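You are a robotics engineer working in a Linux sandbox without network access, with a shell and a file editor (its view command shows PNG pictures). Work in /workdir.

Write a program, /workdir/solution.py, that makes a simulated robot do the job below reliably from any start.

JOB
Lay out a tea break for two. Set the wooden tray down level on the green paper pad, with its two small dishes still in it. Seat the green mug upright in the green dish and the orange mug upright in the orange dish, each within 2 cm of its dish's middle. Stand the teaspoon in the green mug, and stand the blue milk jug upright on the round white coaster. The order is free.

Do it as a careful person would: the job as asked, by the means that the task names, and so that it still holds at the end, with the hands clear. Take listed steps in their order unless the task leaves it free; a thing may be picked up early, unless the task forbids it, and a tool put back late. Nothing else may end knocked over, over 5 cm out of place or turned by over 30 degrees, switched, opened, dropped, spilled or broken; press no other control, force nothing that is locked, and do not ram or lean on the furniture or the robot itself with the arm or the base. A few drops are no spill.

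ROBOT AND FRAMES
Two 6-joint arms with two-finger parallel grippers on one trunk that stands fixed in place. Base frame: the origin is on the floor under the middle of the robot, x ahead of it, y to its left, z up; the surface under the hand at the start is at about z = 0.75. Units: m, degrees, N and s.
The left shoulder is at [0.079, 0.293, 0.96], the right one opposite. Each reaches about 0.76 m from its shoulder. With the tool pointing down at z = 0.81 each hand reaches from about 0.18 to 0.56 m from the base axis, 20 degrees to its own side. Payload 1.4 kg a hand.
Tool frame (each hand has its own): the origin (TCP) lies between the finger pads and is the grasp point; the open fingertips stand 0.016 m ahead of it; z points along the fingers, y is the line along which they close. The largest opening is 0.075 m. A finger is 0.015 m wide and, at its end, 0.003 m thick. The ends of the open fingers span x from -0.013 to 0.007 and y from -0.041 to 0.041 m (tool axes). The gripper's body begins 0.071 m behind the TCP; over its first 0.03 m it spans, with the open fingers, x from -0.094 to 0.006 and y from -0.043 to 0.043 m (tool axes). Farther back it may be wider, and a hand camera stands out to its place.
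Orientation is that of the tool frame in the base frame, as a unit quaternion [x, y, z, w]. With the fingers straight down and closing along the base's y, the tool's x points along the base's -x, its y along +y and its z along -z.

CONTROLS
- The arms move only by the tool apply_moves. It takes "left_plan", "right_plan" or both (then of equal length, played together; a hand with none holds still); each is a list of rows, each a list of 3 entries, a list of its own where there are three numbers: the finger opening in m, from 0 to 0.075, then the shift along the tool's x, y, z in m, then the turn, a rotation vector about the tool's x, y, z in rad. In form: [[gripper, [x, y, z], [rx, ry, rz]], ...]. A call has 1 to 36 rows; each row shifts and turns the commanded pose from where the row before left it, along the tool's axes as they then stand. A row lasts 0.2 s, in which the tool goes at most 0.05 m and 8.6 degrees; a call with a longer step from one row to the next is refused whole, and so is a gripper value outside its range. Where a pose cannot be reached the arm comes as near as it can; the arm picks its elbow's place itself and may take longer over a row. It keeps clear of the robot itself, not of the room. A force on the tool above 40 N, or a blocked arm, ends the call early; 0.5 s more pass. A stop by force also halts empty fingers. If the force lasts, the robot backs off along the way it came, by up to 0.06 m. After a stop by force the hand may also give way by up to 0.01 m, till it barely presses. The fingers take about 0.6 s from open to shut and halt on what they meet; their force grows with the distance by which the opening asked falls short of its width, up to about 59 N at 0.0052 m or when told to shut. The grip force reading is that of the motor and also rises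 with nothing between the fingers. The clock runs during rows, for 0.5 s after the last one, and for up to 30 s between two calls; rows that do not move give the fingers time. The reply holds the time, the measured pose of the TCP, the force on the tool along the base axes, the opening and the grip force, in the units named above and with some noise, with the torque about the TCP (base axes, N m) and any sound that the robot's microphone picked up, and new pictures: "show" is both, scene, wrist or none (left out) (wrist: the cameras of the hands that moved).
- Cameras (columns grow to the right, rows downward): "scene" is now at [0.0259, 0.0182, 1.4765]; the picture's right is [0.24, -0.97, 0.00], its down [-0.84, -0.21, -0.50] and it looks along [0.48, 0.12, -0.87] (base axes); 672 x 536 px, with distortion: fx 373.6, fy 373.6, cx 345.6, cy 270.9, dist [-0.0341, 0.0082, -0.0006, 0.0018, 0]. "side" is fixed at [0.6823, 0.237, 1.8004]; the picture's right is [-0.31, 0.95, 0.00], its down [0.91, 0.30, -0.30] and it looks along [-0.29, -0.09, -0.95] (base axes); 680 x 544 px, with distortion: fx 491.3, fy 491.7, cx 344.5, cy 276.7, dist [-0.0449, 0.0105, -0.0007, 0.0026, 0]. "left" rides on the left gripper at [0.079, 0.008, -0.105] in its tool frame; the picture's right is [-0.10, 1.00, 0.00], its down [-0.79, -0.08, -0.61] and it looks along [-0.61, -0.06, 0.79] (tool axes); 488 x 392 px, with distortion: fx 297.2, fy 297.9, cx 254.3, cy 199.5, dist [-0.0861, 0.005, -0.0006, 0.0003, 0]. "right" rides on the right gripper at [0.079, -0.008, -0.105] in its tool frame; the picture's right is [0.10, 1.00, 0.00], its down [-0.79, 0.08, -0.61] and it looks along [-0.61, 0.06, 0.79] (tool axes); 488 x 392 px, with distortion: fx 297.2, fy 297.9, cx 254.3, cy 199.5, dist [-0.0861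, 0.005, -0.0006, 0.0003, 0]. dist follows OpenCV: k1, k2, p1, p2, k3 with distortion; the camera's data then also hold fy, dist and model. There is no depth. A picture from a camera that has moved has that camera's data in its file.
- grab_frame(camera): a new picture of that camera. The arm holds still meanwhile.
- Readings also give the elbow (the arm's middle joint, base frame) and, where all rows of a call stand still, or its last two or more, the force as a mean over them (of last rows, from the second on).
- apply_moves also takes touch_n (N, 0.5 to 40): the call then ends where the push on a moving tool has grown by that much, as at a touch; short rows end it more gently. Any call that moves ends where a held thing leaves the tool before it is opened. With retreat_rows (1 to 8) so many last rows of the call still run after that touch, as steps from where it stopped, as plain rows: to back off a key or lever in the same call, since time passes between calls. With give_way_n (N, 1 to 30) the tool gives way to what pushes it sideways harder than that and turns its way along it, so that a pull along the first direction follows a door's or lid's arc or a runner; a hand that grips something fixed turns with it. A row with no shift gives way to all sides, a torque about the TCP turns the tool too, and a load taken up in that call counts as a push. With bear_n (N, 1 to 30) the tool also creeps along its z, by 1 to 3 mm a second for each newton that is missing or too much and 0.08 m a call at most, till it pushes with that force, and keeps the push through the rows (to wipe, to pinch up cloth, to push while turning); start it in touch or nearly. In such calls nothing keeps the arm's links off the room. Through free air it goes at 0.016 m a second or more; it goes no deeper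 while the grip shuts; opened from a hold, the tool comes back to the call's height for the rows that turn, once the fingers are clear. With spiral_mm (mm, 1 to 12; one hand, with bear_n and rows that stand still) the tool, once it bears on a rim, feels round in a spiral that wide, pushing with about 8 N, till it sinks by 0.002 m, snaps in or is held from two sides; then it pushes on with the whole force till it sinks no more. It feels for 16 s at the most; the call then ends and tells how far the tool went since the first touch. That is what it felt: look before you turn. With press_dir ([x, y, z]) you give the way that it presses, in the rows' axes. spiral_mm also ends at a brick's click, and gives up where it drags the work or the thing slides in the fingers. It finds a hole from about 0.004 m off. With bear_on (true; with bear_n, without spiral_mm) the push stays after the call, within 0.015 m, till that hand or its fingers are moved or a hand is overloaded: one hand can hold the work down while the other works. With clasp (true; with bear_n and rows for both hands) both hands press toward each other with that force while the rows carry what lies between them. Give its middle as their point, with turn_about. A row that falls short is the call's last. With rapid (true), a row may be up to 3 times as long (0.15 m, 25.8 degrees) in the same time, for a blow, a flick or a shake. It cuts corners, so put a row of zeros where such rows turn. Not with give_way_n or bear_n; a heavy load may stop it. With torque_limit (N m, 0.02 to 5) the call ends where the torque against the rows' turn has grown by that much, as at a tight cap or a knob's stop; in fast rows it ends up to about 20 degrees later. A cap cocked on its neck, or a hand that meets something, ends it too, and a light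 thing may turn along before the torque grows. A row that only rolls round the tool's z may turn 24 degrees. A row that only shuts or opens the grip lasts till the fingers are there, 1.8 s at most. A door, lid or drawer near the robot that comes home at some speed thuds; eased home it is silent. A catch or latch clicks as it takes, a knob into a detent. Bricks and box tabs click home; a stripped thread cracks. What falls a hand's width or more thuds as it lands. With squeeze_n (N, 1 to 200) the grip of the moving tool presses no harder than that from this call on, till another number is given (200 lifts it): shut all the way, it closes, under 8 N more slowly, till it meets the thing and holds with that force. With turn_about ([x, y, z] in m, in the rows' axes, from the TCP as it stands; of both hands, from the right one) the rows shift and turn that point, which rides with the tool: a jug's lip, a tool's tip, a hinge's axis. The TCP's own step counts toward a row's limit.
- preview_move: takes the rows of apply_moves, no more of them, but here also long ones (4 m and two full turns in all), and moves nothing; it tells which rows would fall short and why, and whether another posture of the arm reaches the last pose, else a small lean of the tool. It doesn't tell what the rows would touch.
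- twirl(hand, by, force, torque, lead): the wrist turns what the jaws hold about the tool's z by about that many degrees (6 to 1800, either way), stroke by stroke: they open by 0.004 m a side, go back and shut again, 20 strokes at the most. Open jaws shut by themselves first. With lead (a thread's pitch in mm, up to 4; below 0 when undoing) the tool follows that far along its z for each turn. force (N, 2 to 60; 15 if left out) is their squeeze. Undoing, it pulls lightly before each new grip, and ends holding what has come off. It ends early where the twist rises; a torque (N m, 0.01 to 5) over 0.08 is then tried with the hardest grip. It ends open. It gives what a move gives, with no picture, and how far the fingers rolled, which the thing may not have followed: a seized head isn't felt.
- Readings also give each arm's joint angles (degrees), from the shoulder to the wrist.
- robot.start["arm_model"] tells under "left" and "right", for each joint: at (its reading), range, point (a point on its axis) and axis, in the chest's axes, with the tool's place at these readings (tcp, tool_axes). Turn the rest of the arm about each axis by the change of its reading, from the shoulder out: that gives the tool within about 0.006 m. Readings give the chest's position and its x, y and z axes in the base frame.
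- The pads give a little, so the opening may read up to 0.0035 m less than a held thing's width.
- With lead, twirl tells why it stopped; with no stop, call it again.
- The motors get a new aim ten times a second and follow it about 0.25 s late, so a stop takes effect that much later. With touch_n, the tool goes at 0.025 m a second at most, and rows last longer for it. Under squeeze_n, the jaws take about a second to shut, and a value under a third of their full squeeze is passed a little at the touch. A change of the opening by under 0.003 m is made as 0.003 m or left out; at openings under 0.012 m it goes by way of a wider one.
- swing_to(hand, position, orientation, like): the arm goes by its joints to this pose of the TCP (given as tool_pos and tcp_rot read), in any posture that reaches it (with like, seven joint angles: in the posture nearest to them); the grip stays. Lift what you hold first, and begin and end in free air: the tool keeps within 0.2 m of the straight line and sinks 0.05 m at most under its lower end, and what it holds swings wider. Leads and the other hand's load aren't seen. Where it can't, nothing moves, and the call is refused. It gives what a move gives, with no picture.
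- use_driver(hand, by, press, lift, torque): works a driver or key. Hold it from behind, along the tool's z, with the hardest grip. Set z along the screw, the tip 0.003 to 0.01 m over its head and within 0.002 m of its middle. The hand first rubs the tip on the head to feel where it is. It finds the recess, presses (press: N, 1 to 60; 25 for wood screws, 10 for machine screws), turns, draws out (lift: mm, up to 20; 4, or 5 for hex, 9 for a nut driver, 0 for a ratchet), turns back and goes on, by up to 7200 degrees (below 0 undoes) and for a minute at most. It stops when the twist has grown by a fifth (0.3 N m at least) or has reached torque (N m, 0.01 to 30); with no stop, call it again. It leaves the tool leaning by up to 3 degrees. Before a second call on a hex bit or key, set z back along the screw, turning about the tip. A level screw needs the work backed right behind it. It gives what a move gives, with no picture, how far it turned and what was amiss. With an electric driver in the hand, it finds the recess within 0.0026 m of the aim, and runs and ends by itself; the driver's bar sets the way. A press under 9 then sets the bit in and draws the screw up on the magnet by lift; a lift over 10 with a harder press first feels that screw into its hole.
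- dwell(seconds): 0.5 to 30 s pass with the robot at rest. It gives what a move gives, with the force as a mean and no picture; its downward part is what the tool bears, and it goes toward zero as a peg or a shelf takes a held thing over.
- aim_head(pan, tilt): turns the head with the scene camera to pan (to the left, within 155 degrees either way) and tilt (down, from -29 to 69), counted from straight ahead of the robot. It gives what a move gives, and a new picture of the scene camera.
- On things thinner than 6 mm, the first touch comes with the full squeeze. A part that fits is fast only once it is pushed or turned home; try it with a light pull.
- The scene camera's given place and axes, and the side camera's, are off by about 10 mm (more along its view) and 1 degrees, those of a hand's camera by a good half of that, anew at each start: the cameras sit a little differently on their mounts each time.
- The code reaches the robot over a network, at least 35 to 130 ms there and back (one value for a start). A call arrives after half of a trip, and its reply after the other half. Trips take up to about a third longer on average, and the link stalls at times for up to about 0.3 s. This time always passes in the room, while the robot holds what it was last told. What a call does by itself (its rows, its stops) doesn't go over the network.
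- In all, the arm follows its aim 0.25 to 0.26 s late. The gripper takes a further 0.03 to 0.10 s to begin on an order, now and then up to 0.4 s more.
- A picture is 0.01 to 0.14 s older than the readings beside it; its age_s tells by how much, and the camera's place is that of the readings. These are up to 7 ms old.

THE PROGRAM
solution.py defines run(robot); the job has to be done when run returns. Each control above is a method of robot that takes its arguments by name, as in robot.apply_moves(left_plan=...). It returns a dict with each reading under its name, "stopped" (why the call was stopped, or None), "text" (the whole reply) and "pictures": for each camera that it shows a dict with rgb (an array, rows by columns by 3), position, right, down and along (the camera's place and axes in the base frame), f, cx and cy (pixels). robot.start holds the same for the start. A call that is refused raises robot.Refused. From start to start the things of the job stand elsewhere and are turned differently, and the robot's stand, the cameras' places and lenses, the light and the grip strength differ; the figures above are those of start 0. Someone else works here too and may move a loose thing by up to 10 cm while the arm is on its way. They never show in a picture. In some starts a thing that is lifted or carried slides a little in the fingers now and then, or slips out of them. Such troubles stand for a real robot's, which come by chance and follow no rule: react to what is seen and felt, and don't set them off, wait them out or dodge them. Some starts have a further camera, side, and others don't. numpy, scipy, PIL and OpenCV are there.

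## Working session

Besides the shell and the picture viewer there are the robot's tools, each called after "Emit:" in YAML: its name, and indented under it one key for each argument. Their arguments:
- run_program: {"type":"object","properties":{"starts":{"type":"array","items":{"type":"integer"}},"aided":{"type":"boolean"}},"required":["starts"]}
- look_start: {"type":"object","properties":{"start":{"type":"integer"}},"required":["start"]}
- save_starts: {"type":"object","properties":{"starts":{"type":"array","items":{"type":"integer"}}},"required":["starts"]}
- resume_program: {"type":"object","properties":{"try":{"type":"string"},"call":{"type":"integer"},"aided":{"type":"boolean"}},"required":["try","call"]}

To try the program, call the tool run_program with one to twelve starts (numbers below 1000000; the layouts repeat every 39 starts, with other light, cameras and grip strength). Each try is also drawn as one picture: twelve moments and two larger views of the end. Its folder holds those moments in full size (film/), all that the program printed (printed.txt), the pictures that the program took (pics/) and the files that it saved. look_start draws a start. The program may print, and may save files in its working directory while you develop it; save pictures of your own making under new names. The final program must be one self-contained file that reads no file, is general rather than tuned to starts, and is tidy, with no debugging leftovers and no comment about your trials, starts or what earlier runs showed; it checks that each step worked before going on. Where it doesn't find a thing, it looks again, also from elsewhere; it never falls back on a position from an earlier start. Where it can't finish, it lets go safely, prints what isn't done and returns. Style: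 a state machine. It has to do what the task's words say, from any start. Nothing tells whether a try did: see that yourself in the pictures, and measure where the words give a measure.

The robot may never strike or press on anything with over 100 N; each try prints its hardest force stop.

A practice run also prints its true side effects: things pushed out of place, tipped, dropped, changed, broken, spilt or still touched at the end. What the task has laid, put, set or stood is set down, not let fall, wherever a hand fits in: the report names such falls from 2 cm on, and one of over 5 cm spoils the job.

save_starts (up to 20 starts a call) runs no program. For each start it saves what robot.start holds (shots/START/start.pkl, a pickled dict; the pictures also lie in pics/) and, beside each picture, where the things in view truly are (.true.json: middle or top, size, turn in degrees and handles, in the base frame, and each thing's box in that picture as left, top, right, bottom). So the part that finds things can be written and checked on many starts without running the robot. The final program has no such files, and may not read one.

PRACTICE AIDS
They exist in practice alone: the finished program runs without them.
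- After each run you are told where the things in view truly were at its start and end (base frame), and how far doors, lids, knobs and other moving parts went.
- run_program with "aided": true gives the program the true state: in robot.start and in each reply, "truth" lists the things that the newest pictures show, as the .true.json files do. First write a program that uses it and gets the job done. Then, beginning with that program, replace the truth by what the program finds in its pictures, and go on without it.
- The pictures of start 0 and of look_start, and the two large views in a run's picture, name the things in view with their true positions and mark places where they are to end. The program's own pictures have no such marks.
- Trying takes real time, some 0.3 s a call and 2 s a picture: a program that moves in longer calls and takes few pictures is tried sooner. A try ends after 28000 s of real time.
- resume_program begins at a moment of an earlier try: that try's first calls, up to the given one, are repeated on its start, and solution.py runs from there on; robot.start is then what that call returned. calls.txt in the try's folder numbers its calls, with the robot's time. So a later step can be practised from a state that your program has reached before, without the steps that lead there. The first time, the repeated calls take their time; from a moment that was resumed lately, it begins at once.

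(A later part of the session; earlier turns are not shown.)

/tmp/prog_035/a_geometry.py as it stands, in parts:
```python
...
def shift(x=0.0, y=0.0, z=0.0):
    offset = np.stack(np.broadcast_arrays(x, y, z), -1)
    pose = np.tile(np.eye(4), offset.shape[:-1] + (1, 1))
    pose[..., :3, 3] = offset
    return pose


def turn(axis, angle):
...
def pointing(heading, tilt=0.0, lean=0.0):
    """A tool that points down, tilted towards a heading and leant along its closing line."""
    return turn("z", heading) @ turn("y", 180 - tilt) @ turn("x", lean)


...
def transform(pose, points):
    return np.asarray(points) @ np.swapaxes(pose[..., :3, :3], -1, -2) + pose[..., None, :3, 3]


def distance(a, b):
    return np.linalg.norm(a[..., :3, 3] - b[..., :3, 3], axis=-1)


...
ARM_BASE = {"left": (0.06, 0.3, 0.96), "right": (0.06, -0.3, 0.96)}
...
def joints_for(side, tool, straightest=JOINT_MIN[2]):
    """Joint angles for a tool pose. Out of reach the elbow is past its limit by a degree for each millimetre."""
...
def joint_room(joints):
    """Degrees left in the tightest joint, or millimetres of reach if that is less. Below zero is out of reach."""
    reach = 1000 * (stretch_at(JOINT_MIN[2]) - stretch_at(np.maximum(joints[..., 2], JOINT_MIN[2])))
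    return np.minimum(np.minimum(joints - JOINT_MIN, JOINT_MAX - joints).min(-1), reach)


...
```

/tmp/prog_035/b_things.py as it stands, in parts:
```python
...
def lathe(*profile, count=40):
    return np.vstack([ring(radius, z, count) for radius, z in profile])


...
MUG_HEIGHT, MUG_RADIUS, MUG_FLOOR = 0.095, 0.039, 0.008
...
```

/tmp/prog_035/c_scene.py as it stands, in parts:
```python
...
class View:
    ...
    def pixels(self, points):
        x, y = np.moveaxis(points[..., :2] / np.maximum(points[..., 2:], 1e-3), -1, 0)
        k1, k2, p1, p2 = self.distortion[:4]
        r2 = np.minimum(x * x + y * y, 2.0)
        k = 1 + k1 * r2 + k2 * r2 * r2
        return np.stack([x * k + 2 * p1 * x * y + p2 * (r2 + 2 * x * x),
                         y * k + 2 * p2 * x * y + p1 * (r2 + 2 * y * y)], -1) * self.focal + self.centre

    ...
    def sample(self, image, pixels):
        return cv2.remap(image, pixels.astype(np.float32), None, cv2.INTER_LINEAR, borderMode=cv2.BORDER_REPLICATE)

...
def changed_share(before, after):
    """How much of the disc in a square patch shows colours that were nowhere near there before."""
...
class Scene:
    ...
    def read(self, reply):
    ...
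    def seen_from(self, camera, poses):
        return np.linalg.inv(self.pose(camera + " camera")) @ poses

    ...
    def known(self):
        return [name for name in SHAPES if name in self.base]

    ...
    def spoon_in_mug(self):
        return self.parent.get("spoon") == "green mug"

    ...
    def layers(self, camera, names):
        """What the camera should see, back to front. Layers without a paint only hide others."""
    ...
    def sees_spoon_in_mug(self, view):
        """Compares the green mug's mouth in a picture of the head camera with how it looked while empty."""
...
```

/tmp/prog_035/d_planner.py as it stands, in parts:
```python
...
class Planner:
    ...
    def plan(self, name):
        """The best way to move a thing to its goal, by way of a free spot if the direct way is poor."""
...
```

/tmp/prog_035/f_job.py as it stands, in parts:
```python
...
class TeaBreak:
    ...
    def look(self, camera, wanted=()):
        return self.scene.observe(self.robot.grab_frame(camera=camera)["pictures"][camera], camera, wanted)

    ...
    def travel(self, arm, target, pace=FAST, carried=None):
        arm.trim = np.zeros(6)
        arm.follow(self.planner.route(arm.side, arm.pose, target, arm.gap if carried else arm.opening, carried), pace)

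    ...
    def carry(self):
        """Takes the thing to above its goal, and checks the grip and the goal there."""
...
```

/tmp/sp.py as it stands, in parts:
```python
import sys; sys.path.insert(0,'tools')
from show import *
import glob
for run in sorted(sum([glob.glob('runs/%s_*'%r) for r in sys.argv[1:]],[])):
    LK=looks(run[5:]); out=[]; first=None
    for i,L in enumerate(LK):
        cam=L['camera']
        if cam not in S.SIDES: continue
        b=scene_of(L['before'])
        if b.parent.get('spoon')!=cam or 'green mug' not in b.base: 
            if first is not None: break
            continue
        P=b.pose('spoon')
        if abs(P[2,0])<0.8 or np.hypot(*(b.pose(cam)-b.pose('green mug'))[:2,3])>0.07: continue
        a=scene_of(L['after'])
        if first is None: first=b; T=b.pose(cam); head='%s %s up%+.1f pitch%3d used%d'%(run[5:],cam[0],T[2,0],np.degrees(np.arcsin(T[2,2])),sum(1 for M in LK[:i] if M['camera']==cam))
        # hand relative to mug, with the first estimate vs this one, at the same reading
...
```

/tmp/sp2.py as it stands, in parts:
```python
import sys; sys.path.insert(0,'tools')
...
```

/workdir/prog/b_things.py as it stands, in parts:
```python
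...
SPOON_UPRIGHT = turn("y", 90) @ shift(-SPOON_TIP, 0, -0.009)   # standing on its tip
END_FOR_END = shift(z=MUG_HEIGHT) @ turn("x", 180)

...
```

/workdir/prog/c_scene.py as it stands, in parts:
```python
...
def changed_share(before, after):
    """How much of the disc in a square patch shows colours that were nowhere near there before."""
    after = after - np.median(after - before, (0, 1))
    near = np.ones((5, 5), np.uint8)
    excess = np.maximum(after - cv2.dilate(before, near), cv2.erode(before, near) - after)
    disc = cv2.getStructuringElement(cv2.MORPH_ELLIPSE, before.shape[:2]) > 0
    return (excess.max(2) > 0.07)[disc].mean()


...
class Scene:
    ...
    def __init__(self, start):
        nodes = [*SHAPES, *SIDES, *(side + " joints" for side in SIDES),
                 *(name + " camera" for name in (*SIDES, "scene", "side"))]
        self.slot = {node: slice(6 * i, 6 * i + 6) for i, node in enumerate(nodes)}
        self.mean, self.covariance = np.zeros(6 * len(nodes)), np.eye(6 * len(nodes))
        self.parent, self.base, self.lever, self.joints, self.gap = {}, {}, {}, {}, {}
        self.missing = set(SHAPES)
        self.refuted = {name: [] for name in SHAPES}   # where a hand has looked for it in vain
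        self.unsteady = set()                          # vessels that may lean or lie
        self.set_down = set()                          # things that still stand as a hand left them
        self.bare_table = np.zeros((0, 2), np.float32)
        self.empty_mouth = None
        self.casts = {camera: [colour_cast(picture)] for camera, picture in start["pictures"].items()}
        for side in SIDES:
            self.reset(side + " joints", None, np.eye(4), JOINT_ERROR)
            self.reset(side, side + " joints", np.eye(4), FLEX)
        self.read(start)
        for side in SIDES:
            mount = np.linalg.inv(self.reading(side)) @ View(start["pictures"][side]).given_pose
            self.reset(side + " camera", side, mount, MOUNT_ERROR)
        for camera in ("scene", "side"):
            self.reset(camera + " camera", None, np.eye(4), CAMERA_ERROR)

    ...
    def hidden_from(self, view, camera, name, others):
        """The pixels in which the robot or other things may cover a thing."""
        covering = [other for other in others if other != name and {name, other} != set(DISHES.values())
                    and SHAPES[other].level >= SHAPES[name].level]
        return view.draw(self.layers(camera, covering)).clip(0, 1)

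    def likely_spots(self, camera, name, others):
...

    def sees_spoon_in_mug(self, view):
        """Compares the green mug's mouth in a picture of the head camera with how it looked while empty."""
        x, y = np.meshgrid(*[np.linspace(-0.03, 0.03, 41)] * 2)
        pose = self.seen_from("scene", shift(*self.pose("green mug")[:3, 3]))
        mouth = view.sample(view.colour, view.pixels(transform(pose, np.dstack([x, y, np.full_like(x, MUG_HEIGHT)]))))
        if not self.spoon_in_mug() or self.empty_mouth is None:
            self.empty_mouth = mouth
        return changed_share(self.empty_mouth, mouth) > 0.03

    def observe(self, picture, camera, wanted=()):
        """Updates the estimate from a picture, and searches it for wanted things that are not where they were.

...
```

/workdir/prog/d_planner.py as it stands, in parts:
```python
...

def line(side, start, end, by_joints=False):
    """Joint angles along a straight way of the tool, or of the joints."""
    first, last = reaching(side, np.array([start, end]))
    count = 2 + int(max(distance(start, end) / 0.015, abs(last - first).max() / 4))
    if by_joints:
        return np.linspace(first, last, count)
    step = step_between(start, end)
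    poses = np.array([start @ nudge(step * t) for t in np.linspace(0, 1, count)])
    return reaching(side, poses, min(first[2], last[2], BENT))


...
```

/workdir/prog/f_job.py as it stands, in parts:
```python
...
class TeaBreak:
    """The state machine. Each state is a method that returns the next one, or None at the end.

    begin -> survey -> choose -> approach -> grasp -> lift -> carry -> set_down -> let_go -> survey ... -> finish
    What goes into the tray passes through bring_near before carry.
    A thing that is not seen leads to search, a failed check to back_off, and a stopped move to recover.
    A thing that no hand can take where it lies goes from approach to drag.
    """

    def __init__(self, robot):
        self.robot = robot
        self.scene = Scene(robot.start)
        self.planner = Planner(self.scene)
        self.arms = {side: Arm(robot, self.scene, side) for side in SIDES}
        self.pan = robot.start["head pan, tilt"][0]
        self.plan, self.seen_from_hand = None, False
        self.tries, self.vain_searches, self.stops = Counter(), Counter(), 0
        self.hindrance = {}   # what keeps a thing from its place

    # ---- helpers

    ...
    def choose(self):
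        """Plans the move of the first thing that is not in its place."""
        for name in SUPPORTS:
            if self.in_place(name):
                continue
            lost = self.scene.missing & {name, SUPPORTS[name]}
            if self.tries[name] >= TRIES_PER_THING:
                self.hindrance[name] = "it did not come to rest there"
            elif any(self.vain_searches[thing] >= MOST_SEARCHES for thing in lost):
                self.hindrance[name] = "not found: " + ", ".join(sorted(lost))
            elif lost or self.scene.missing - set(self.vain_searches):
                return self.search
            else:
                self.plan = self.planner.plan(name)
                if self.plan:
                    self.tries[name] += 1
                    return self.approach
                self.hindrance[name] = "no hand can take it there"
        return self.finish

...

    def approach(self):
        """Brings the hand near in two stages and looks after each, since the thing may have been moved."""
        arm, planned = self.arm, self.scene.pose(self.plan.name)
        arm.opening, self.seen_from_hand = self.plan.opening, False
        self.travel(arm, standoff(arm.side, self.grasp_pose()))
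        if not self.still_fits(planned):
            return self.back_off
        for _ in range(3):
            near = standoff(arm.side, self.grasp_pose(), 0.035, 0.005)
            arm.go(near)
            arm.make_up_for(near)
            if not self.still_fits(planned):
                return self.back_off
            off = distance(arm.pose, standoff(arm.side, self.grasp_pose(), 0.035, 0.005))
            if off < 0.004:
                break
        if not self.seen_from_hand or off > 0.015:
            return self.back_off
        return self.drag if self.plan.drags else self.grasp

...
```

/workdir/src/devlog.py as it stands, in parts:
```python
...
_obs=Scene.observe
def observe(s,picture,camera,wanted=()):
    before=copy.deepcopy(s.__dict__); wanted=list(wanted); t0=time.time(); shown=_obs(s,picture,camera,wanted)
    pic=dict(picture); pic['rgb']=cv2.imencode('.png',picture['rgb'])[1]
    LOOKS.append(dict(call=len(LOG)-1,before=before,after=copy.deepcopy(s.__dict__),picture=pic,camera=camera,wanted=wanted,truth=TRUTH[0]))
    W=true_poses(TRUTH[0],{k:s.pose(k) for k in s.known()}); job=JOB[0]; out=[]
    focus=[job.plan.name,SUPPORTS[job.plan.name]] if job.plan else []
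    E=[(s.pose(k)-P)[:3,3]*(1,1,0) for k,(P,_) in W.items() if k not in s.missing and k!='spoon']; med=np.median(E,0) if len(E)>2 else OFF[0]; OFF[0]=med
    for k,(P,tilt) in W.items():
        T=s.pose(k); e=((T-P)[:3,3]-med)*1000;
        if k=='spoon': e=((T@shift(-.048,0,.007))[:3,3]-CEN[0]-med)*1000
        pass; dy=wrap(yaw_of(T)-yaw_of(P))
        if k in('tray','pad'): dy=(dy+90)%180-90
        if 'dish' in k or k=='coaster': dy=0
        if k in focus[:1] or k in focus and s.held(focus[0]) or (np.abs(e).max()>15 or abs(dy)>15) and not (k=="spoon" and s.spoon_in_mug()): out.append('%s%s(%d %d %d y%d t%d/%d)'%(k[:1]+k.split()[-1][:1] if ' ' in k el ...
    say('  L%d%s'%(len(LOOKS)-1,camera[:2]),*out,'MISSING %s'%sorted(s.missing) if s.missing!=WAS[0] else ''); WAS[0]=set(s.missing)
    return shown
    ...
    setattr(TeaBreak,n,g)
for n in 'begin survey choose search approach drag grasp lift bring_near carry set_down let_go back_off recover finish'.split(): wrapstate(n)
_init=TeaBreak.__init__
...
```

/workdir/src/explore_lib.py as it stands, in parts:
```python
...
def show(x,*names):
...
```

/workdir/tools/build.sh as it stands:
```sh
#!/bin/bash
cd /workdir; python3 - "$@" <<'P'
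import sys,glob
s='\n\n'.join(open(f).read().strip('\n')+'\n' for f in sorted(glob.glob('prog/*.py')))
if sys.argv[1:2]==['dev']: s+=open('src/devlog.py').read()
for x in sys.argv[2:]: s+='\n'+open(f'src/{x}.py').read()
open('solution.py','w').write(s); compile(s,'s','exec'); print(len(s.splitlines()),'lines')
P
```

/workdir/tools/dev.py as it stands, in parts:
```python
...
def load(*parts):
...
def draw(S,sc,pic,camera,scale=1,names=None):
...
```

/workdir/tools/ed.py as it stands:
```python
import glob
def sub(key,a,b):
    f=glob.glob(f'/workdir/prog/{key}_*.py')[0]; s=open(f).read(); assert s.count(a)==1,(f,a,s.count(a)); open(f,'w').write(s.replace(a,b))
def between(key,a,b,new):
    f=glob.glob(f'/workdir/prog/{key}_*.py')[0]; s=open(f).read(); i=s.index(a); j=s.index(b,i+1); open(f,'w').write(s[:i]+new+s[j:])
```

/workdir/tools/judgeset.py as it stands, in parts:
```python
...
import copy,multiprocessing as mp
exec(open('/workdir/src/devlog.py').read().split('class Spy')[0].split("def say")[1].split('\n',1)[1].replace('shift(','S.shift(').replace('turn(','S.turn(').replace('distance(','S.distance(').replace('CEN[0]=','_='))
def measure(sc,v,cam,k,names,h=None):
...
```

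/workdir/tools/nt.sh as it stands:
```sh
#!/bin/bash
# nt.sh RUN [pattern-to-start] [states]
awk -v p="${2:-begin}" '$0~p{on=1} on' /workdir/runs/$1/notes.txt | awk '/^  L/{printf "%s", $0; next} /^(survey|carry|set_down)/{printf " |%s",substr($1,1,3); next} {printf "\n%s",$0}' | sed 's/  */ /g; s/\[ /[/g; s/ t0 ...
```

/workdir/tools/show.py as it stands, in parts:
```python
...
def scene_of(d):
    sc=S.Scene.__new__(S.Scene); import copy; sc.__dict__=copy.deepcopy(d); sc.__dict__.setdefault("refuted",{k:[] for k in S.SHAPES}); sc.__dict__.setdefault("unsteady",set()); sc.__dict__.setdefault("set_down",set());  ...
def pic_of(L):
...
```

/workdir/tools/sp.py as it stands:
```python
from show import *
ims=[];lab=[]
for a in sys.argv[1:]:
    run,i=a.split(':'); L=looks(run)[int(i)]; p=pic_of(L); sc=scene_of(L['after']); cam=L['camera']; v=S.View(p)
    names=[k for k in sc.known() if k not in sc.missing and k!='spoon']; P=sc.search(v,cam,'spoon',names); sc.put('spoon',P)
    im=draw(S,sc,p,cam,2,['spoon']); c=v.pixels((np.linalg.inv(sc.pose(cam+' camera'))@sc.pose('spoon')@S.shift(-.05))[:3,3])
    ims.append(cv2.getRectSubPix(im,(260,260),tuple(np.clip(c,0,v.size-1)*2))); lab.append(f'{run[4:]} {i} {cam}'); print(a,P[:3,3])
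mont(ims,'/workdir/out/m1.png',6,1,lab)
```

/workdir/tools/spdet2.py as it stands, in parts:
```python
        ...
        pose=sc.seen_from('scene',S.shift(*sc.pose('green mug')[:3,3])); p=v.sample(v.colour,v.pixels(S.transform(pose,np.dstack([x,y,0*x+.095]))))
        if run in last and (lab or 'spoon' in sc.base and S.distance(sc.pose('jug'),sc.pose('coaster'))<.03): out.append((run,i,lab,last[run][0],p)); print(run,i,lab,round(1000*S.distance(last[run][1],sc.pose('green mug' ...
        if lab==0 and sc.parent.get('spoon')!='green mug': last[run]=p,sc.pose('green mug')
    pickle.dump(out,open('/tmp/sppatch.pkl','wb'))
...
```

```bash
cd /workdir && export OMP_NUM_THREADS=1 && python3 - <<'P'
import sys; sys.path.insert(0,'tools')
from ed import *
sub('c','''    near = np.ones((5, 5), np.uint8)
    excess''','''    near = np.ones((3, 3), np.uint8)
    excess''')
sub('c','''(excess.max(2) > 0.07)''','''(excess.max(2) > 0.06)''')
sub('c','''        self.empty_mouth = None
''','''        self.empty_mouths = []                         # views of the green mug without the spoon
''')
between('c','''    def sees_spoon_in_mug''','''    def observe''','''    def sees_spoon_in_mug(self, view):
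        """Compares the green mug's mouth with how it looked while empty, when the head was turned the same way."""
        x, y = np.meshgrid(*[np.linspace(-0.03, 0.03, 41)] * 2)
        pose = self.seen_from("scene", shift(*self.pose("green mug")[:3, 3]))
        mouth = view.sample(view.colour, view.pixels(transform(pose, np.dstack([x, y, np.full_like(x, MUG_HEIGHT)]))))
        if not self.spoon_in_mug():
            self.empty_mouths.append((view.given_pose, mouth))
        alike = [empty for eye, empty in self.empty_mouths if np.allclose(eye, view.given_pose, atol=0.03)]
        return bool(alike) and changed_share(alike[-1], mouth) > 0.04

''')
sub('c','''        return view.draw(self.layers(camera, covering)).clip(0, 1)
''','''        layers = self.layers(camera, covering)
        if name == "spoon" and self.spoon_in_mug():   # its stem, sticking out, is not to be taken for a spoon beyond
            layers.append((name, None, [transform(self.seen_from(camera, self.pose("green mug")), ABOVE_MOUTH)]))
        return view.draw(layers).clip(0, 1)
''')
sub('b','''END_FOR_END =''','''ABOVE_MOUTH = lathe((MUG_RADIUS, MUG_HEIGHT), (0.06, 0.135))   # where its stem may be once it leans in a mug
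END_FOR_END =''')
sub('d','''def line(side, start''','''def viewpoint(side, target):
    """A tool pose from which the hand's camera has a place on the table in full view."""
    x, y = target[:2, 3] - ARM_BASE[side][:2]
    reach = np.clip(np.hypot(x, y) - 0.16, 0.2, 0.4)
    swing, tilt = np.degrees([np.arctan2(y, x), np.arctan2(np.hypot(x, y) - reach + 0.08, 0.35)]) - (0, 18)
    return shift(*ARM_BASE[side]) @ turn("z", swing) @ shift(reach, 0, 0.05) @ pointing(0, tilt)


def line(side, start''')
sub('f','''    What goes into the tray passes through bring_near before carry.
''','''    A hand's first task begins with calibrate, and what goes into the tray passes through bring_near before carry.
''')
sub('f','''        self.hindrance = {}   # what keeps a thing from its place
''','''        self.hindrance = {}   # what keeps a thing from its place
        self.calibrated = set()
''')
sub('f','''                    self.tries[name] += 1
                    return self.approach
''','''                    self.tries[name] += 1
                    return self.approach if self.plan.side in self.calibrated else self.calibrate
''')
sub('f','''    def approach(self):''','''    def calibrate(self):
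        """Shows a hand's camera the tray and what is near it, which brings out the errors of that arm's joints."""
        arm = self.arm
        self.calibrated.add(arm.side)
        if "tray" in self.scene.known():
            self.travel(arm, viewpoint(arm.side, self.scene.pose("tray")))
            self.look(arm.side)
        return self.approach

    def approach(self):''')
s=open('src/devlog.py').read().replace("choose search approach","choose search calibrate approach"); open('src/devlog.py','w').write(s)
s=open('tools/show.py').read().replace('sc.__dict__.setdefault("unsteady",set());','sc.__dict__.setdefault("unsteady",set()); sc.__dict__.setdefault("empty_mouths",[]);'); open('tools/show.py','w').write(s)
P
python3 tools/spdet2.py "old(b,a)" | sed 's/np.float64//g'
cat > /tmp/vp.py <<'P'
import sys; sys.path.insert(0,'tools')
from dev import *
S=load('abd')
for side in S.SIDES:
  for x in (.28,.45,.72):
    print(side,x,[ (round(float(S.joint_room(S.joints_for(side,S.viewpoint(side,S.shift(x,y,.75)))))),round(S.joints_for(side,S.viewpoint(side,S.shift(x,y,.75)))[2])) for y in (-.42,-.2,0,.2,.35)])
P
python3 /tmp/vp.py
```

```text
old(b,a) 139 59 neg [0.    0.184 0.459 0.879] pos [0.015 0.134 0.164 0.176 0.332]
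   worst neg [('1027', 214, (0.88)), ('1027', 218, (0.83)), ('1027', 216, (0.67)), ('1064', 99, (0.39)), ('1064', 106, (0.35))] pos [('1016', 94, (0.02)), ('1047', 70, (0.08)), ('1054', 63, (0.12)), ('1016', 97, (0.14)), ('1046', 59, (0.16))]
left 0.28 [(41, 93), (17, 73), (18, 112), (5, 104), (4, 103)]
left 0.45 [(47, 99), (27, 80), (20, 89), (19, 108), (19, 109)]
left 0.72 [(57, 108), (47, 99), (38, 91), (31, 84), (31, 84)]
right 0.28 [(6, 105), (5, 104), (18, 112), (17, 73), (34, 87)]
right 0.45 [(20, 107), (19, 108), (20, 89), (27, 80), (41, 94)]
right 0.72 [(32, 85), (31, 84), (38, 91), (47, 99), (54, 105)]
```

```bash
cd /workdir && export OMP_NUM_THREADS=1 && rm /tmp/sppatch.pkl && python3 - <<'P'
s=open('tools/spdet2.py').read()
s=s.replace("if run in last and (","if run in last and np.allclose(last[run][2],v.given_pose,atol=.03) and (").replace("last[run]=p,sc.pose('green mug')","last[run]=p,sc.pose('green mug'),v.given_pose").replace("; print(run,i,lab,round(1000*S.distance(last[run][1],sc.pose('green mug')))) if S.distance(last[run][1],sc.pose('green mug'))>.004 else 0","")
open('tools/spdet2.py','w').write(s)
P
python3 tools/spdet2.py "old(b,a)" | sed 's/np.float64//g'; tools/build.sh dev
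```

```text
old(b,a) 113 58 neg [0.    0.001 0.207 0.295] pos [0.015 0.133 0.165 0.18  0.333]
   worst neg [('1064', 101, (0.29)), ('1064', 94, (0.23)), ('1064', 92, (0.21)), ('1064', 89, (0.2)), ('1064', 86, (0.16))] pos [('1016', 94, (0.02)), ('1047', 70, (0.08)), ('1054', 63, (0.12)), ('1046', 59, (0.16)), ('1056', 57, (0.17))]
2121 lines
```

Emit:
run_program:
  starts: [1064,1059,1056,1020]

```text
start 1064: the program ran to its end; ended at 352 s after 179 calls; force stops 0; side effects: none; picture: runs/036_start1064/film.png
truly, at the start (base frame, m): finished work tray middle [0.55, 0.292, 0.765], turned -90.0 degrees; paper pad middle [0.323, 0.302, 0.753], turned -90.0 degrees; mug middle [0.2, 0.562, 0.797], turned -90.0 degrees; clay trinket dish middle [0.535, 0.336, 0.764], turned -90.0 degrees; mug middle [0.262, 0.125, 0.797], turned -90.0 degrees; clay trinket dish middle [0.565, 0.248, 0.764], turned -90.0 degrees; teaspoon middle [0.619, 0.014, 0.757], turned -154.0 degrees; milk jug middle [0.462, 0.552, 0.8], turned 124.0 degrees; coaster blank middle [0.663, 0.456, 0.752], turned 5.0 degrees
truly, at the end (base frame, m): finished work tray middle [0.325, 0.302, 0.772], turned -90.0 degrees; paper pad middle [0.323, 0.302, 0.753], turned -90.0 degrees; mug middle [0.316, 0.359, 0.827], turned 74.0 degrees; clay trinket dish middle [0.309, 0.346, 0.771], turned -90.0 degrees; mug middle [0.341, 0.246, 0.827], turned -81.0 degrees; clay trinket dish middle [0.339, 0.258, 0.771], turned -90.0 degrees; teaspoon middle [0.321, 0.358, 0.85], turned -119.0 degrees; milk jug middle [0.653, 0.461, 0.805], turned 173.0 degrees; coaster blank middle [0.663, 0.456, 0.752], turned 5.0 degrees
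tries {'tray': 1, 'green mug': 1, 'orange mug': 1, 'jug': 1, 'spoon': 2} stops 0 t 351.6

start 1059: the program ran to its end; ended at 613 s after 308 calls; force stops 0; side effects: none; picture: runs/036_start1059/film.png
truly, at the start (base frame, m): finished work tray middle [0.65, 0.168, 0.765], turned -90.0 degrees; paper pad middle [0.391, 0.205, 0.753], turned 99.0 degrees; mug middle [0.385, 0.43, 0.797], turned -90.0 degrees; clay trinket dish middle [0.635, 0.212, 0.764], turned -90.0 degrees; mug middle [0.357, -0.102, 0.797], turned -90.0 degrees; clay trinket dish middle [0.665, 0.124, 0.764], turned -90.0 degrees; teaspoon middle [0.613, -0.16, 0.757], turned 156.0 degrees; milk jug middle [0.563, 0.556, 0.8], turned 82.0 degrees; coaster blank middle [0.759, 0.425, 0.752], turned -82.0 degrees
truly, at the end (base frame, m): finished work tray middle [0.389, 0.202, 0.772], turned -84.0 degrees; paper pad middle [0.391, 0.205, 0.753], turned 99.0 degrees; mug middle [0.363, 0.245, 0.827], turned 175.0 degrees; clay trinket dish middle [0.378, 0.242, 0.771], turned -87.0 degrees; mug middle [0.434, 0.157, 0.827], turned -14.0 degrees; clay trinket dish middle [0.42, 0.16, 0.771], turned -85.0 degrees; teaspoon middle [0.399, 0.258, 0.851], turned -150.0 degrees; milk jug middle [0.774, 0.435, 0.805], turned 30.0 degrees; coaster blank middle [0.759, 0.425, 0.752], turned -82.0 degrees
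tries {'tray': 2, 'green mug': 1, 'orange mug': 1, 'jug': 1, 'spoon': 9} stops 5 t 613.0

start 1056: the program ran to its end; ended at 358 s after 174 calls; force stops 0; side effects: none; picture: runs/036_start1056/film.png
truly, at the start (base frame, m): finished work tray middle [0.711, 0.0, 0.765], turned -90.0 degrees; paper pad middle [0.448, -0.005, 0.753], turned 166.0 degrees; mug middle [0.495, 0.354, 0.797], turned -90.0 degrees; clay trinket dish middle [0.696, 0.044, 0.764], turned -90.0 degrees; mug middle [0.436, -0.403, 0.797], turned -90.0 degrees; clay trinket dish middle [0.726, -0.044, 0.764], turned -90.0 degrees; teaspoon middle [0.584, -0.265, 0.757], turned -13.0 degrees; milk jug middle [0.632, 0.373, 0.8], turned -142.0 degrees; coaster blank middle [0.827, 0.272, 0.752], turned -100.0 degrees
truly, at the end (base frame, m): finished work tray middle [0.456, 0.001, 0.772], turned -102.0 degrees; paper pad middle [0.448, -0.005, 0.753], turned 166.0 degrees; mug middle [0.436, 0.052, 0.827], turned 166.0 degrees; clay trinket dish middle [0.449, 0.049, 0.771], turned -102.0 degrees; mug middle [0.463, -0.054, 0.827], turned -39.0 degrees; clay trinket dish middle [0.451, -0.045, 0.771], turned -102.0 degrees; teaspoon middle [0.473, 0.036, 0.851], turned 128.0 degrees; milk jug middle [0.802, 0.265, 0.805], turned -149.0 degrees; coaster blank middle [0.827, 0.272, 0.752], turned -100.0 degrees
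tries {'tray': 2, 'green mug': 1, 'orange mug': 1, 'jug': 1, 'spoon': 1} stops 0 t 357.8

start 1020: the program ran to its end; ended at 296 s after 162 calls; force stops 0; side effects: none; picture: runs/036_start1020/film.png
truly, at the start (base frame, m): finished work tray middle [0.65, 0.168, 0.765], turned -90.0 degrees; paper pad middle [0.391, 0.205, 0.753], turned 99.0 degrees; mug middle [0.385, 0.43, 0.797], turned -90.0 degrees; clay trinket dish middle [0.635, 0.212, 0.764], turned -90.0 degrees; mug middle [0.357, -0.102, 0.797], turned -90.0 degrees; clay trinket dish middle [0.665, 0.124, 0.764], turned -90.0 degrees; teaspoon middle [0.613, -0.16, 0.757], turned 156.0 degrees; milk jug middle [0.563, 0.556, 0.8], turned 82.0 degrees; coaster blank middle [0.759, 0.425, 0.752], turned -82.0 degrees
truly, at the end (base frame, m): finished work tray middle [0.393, 0.204, 0.772], turned -84.0 degrees; paper pad middle [0.391, 0.205, 0.753], turned 99.0 degrees; mug middle [0.359, 0.249, 0.827], turned 176.0 degrees; clay trinket dish middle [0.373, 0.246, 0.771], turned -84.0 degrees; mug middle [0.428, 0.157, 0.827], turned -17.0 degrees; clay trinket dish middle [0.412, 0.162, 0.771], turned -84.0 degrees; teaspoon middle [0.391, 0.264, 0.851], turned -147.0 degrees; milk jug middle [0.782, 0.434, 0.805], turned 31.0 degrees; coaster blank middle [0.759, 0.425, 0.752], turned -82.0 degrees
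tries {'tray': 1, 'green mug': 1, 'orange mug': 1, 'jug': 1, 'spoon': 2} stops 0 t 296.3
```

```bash
cd /workdir && export OMP_NUM_THREADS=1; python3 /tmp/sp.py 036; python3 /tmp/sp2.py 036; tools/nt.sh 036_start1059 "let_go.*jug" 70 230
```

```text
036_start1020 r up-1.0 pitch -5 used14 [0 0 0] [10 -3 -3]
036_start1056 r up+0.8 pitch-32 used34 [ 0  2 -2] [-11  -3  -2]
036_start1059 r up-1.0 pitch -3 used32 [0 0 0] [11 -1 -2]
036_start1064 r up-1.0 pitch -4 used8 [0 0 0] [ 7  0 -4]
036_start1020 63 [4.  3.8 2.1]
036_start1059 114 [4.2 4.  2.1]
036_start1064 72 [4.3 3.9 2.2]
let_go c119 t228 jug l [754 429 841] gap60.8 off[2 2 1] L51le |sur L52sc 
calibrate c125 t241 spoon* r [249 -519 1018] gap74.9 L53ri 
approach c127 t247 spoon* r [280 22 998] gap74.9 cost1.4 tilt29 L54ri L55ri 
grasp c131 t255 spoon* r [599 -159 801] gap33.5 off[-1 2 -39 0 0 -1] L56ri 
lift c135 t264 spoon* r [620 -168 766] gap6.1 off[0 0 0 0 0 0] L57ri |car L58sc L59ri |set L60ri 
let_go c144 t277 spoon* r [472 -186 769] gap1.8 off[4 3 1] L61ri |sur L62sc 
approach c150 t288 spoon r [249 -519 1018] gap22.0 cost0.5 tilt0 L63ri L64ri L65ri L66ri 
grasp c158 t301 spoon r [498 -211 808] gap33.8 off[1 -1 -41 0 0 0] L67ri L68ri 
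lift c164 t312 spoon r [499 -209 763] gap7.9 off[-1 0 0 0 5 0] L69ri 
bring_near c167 t316 spoon r [499 -210 803] gap7.9
 STOPPED 168 stopped in row 23 (right hand): the held thing left the tool; the comm
recover c168 t322 spoon r [590 148 906] gap0.0
back_off c168 t322 spoon r [590 148 906] gap0.0 off[107 -10 -139 -27 -80 -28] |sur L70sc 
approach c173 t335 spoon* l [252 520 1019] gap74.9 cost4.7 tilt40 L71le L72le L73le L74le 
grasp c181 t348 spoon* l [650 136 798] gap34.2 off[-2 0 -39 0 0 0] L75le L76le L77le 
 STOPPED 189 stopped in row 1 (left hand): the held thing left the tool; the comman
recover c189 t360 spoon* l [682 138 771] gap0.0
back_off c189 t360 spoon* l [682 138 771] gap0.0 off[-9 -3 3 1 -3 -1] |sur L78sc 
approach c194 t372 spoon* l [251 519 1020] gap33.8 cost2.2 tilt40 L79le L80le 
drag c198 t383 spoon* l [637 106 800] gap11.9 |sur L81sc 
approach c206 t408 spoon* l [249 520 1021] gap0.0 cost7.6 tilt49 L82le L83le MISSING ['spoon']
back_off c210 t418 spoon* l [681 110 791] gap33.8 off[-1 -1 -39 0 0 0] |sur L84sc MISSING []
approach c215 t431 spoon* l [250 519 1024] gap33.8 cost8.0 tilt49 L85le L86le 
grasp c219 t441 spoon* l [668 103 791] gap33.8 off[-1 -1 -38 0 0 0] L87le 
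lift c223 t450 spoon* l [702 102 764] gap5.8 off[0 0 0 0 0 0] L88le |car L89sc L90le |set L91le 
let_go c232 t464 spoon* l [461 -104 766] gap5.8 off[2 -2 0] L92le |sur L93sc 
approach c238 t477 spoon r [249 -518 1019] gap33.8 cost1.2 tilt0 L94ri L95ri L96ri L97ri 
grasp c246 t489 spoon r [479 -144 809] gap33.8 off[0 -1 -41 0 0 0] L98ri L99ri 
lift c252 t500 spoon r [482 -142 765] gap7.2 off[-1 0 0 0 5 0] L100ri 
bring_near c254 t502 spoon r [481 -140 799] gap7.2
 STOPPED 255 stopped in row 7 (right hand): the held thing left the tool; the comma
recover c255 t506 spoon r [505 -75 822] gap0.0
back_off c255 t506 spoon r [505 -75 822] gap0.0 off[10 -4 -55 -13 -16 -3] |sur L101sc 
approach c260 t518 spoon r [250 -519 1015] gap33.8 cost1.8 tilt10 L102ri L103ri 
grasp c264 t527 spoon r [516 -131 807] gap33.8 off[3 -2 -39 0 0 0] L104ri 
lift c268 t535 spoon r [522 -126 766] gap7.9 off[-1 0 0 0 5 0]
 STOPPED 269 stopped in row 7 (right hand): the held thing left the tool; the comma
recover c269 t537 spoon r [522 -126 794] gap0.0
back_off c269 t537 spoon r [522 -126 794] gap0.0 off[5 0 -25 0 1 0] |sur L105sc 
approach c274 t549 spoon r [248 -521 1022] gap33.8 cost2.7 tilt9 L106ri L107ri L108ri 
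grasp c280 t560 spoon r [518 -104 811] gap33.8 off[-2 -1 -43 0 0 0] L109ri L110ri 
lift c286 t571 spoon r [523 -108 762] gap8.6 off[-1 0 0 0 5 0] L111ri 
bring_near c288 t574 spoon r [523 -108 802] gap8.6 L112ri |car L113sc L114ri L115ri |set L116ri L117ri L118ri 
let_go c302 t599 spoon r [371 245 908] gap8.3 off[0 1 6] L119ri MISSING ['spoon'] |sur L120sc MISSING []
finish c308 t613 
```

```bash
cd /workdir && export OMP_NUM_THREADS=1 && grep -A12 "bring_near.*spoon" runs/036_start1056/notes.txt | cut -c1-60 | tr '\n' ' '; echo; grep -A12 "bring_near.*spoon" runs/036_start1064/notes.txt | cut -c1-60| tr '\n' ' '; grep -A1 calibrate runs/036_start1064/notes.txt
```

```text
bring_near c152 t308 spoon r [ 555 -243  806] gap7.7   L62ri  carry c155 t319 spoon r [ 343 -160  913] gap7.7   L63sc    L64ri    L65ri  set_down c161 t331 spoon r [ 464   47 1029] gap7.7   L66ri    L67ri    L68ri  let_go c168 t342 spoon r [471  50 919] gap7.7 off[1 1 0]   L69ri MISSING ['spoon'] survey c172 t348  
bring_near c159 t311 spoon r [483 -77 799] gap7.9   L70ri  carry c161 t319 spoon r [521 300 906] gap7.9   L71sc    L72ri    L73ri  set_down c166 t326 spoon r [ 307  337 1021] gap7.9   L74ri    L75ri    L76ri  let_go c173 t336 spoon r [304 336 919] gap7.7 off[0 1 5]   L77ri MISSING ['spoon'] survey c177 t343  calibrate c15 t41 tray l [ 249  519 1019] gap74.9
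  L8le 
--
calibrate c145 t282 spoon r [ 250 -522 1019] gap74.9
  L64ri 
```

```bash
cd /workdir && export OMP_NUM_THREADS=1 && python3 tools/show.py 036_start1064 8 64 70 74 75 76 036_start1056 64 65 66 67 68 69
```

```text
(no output)
```

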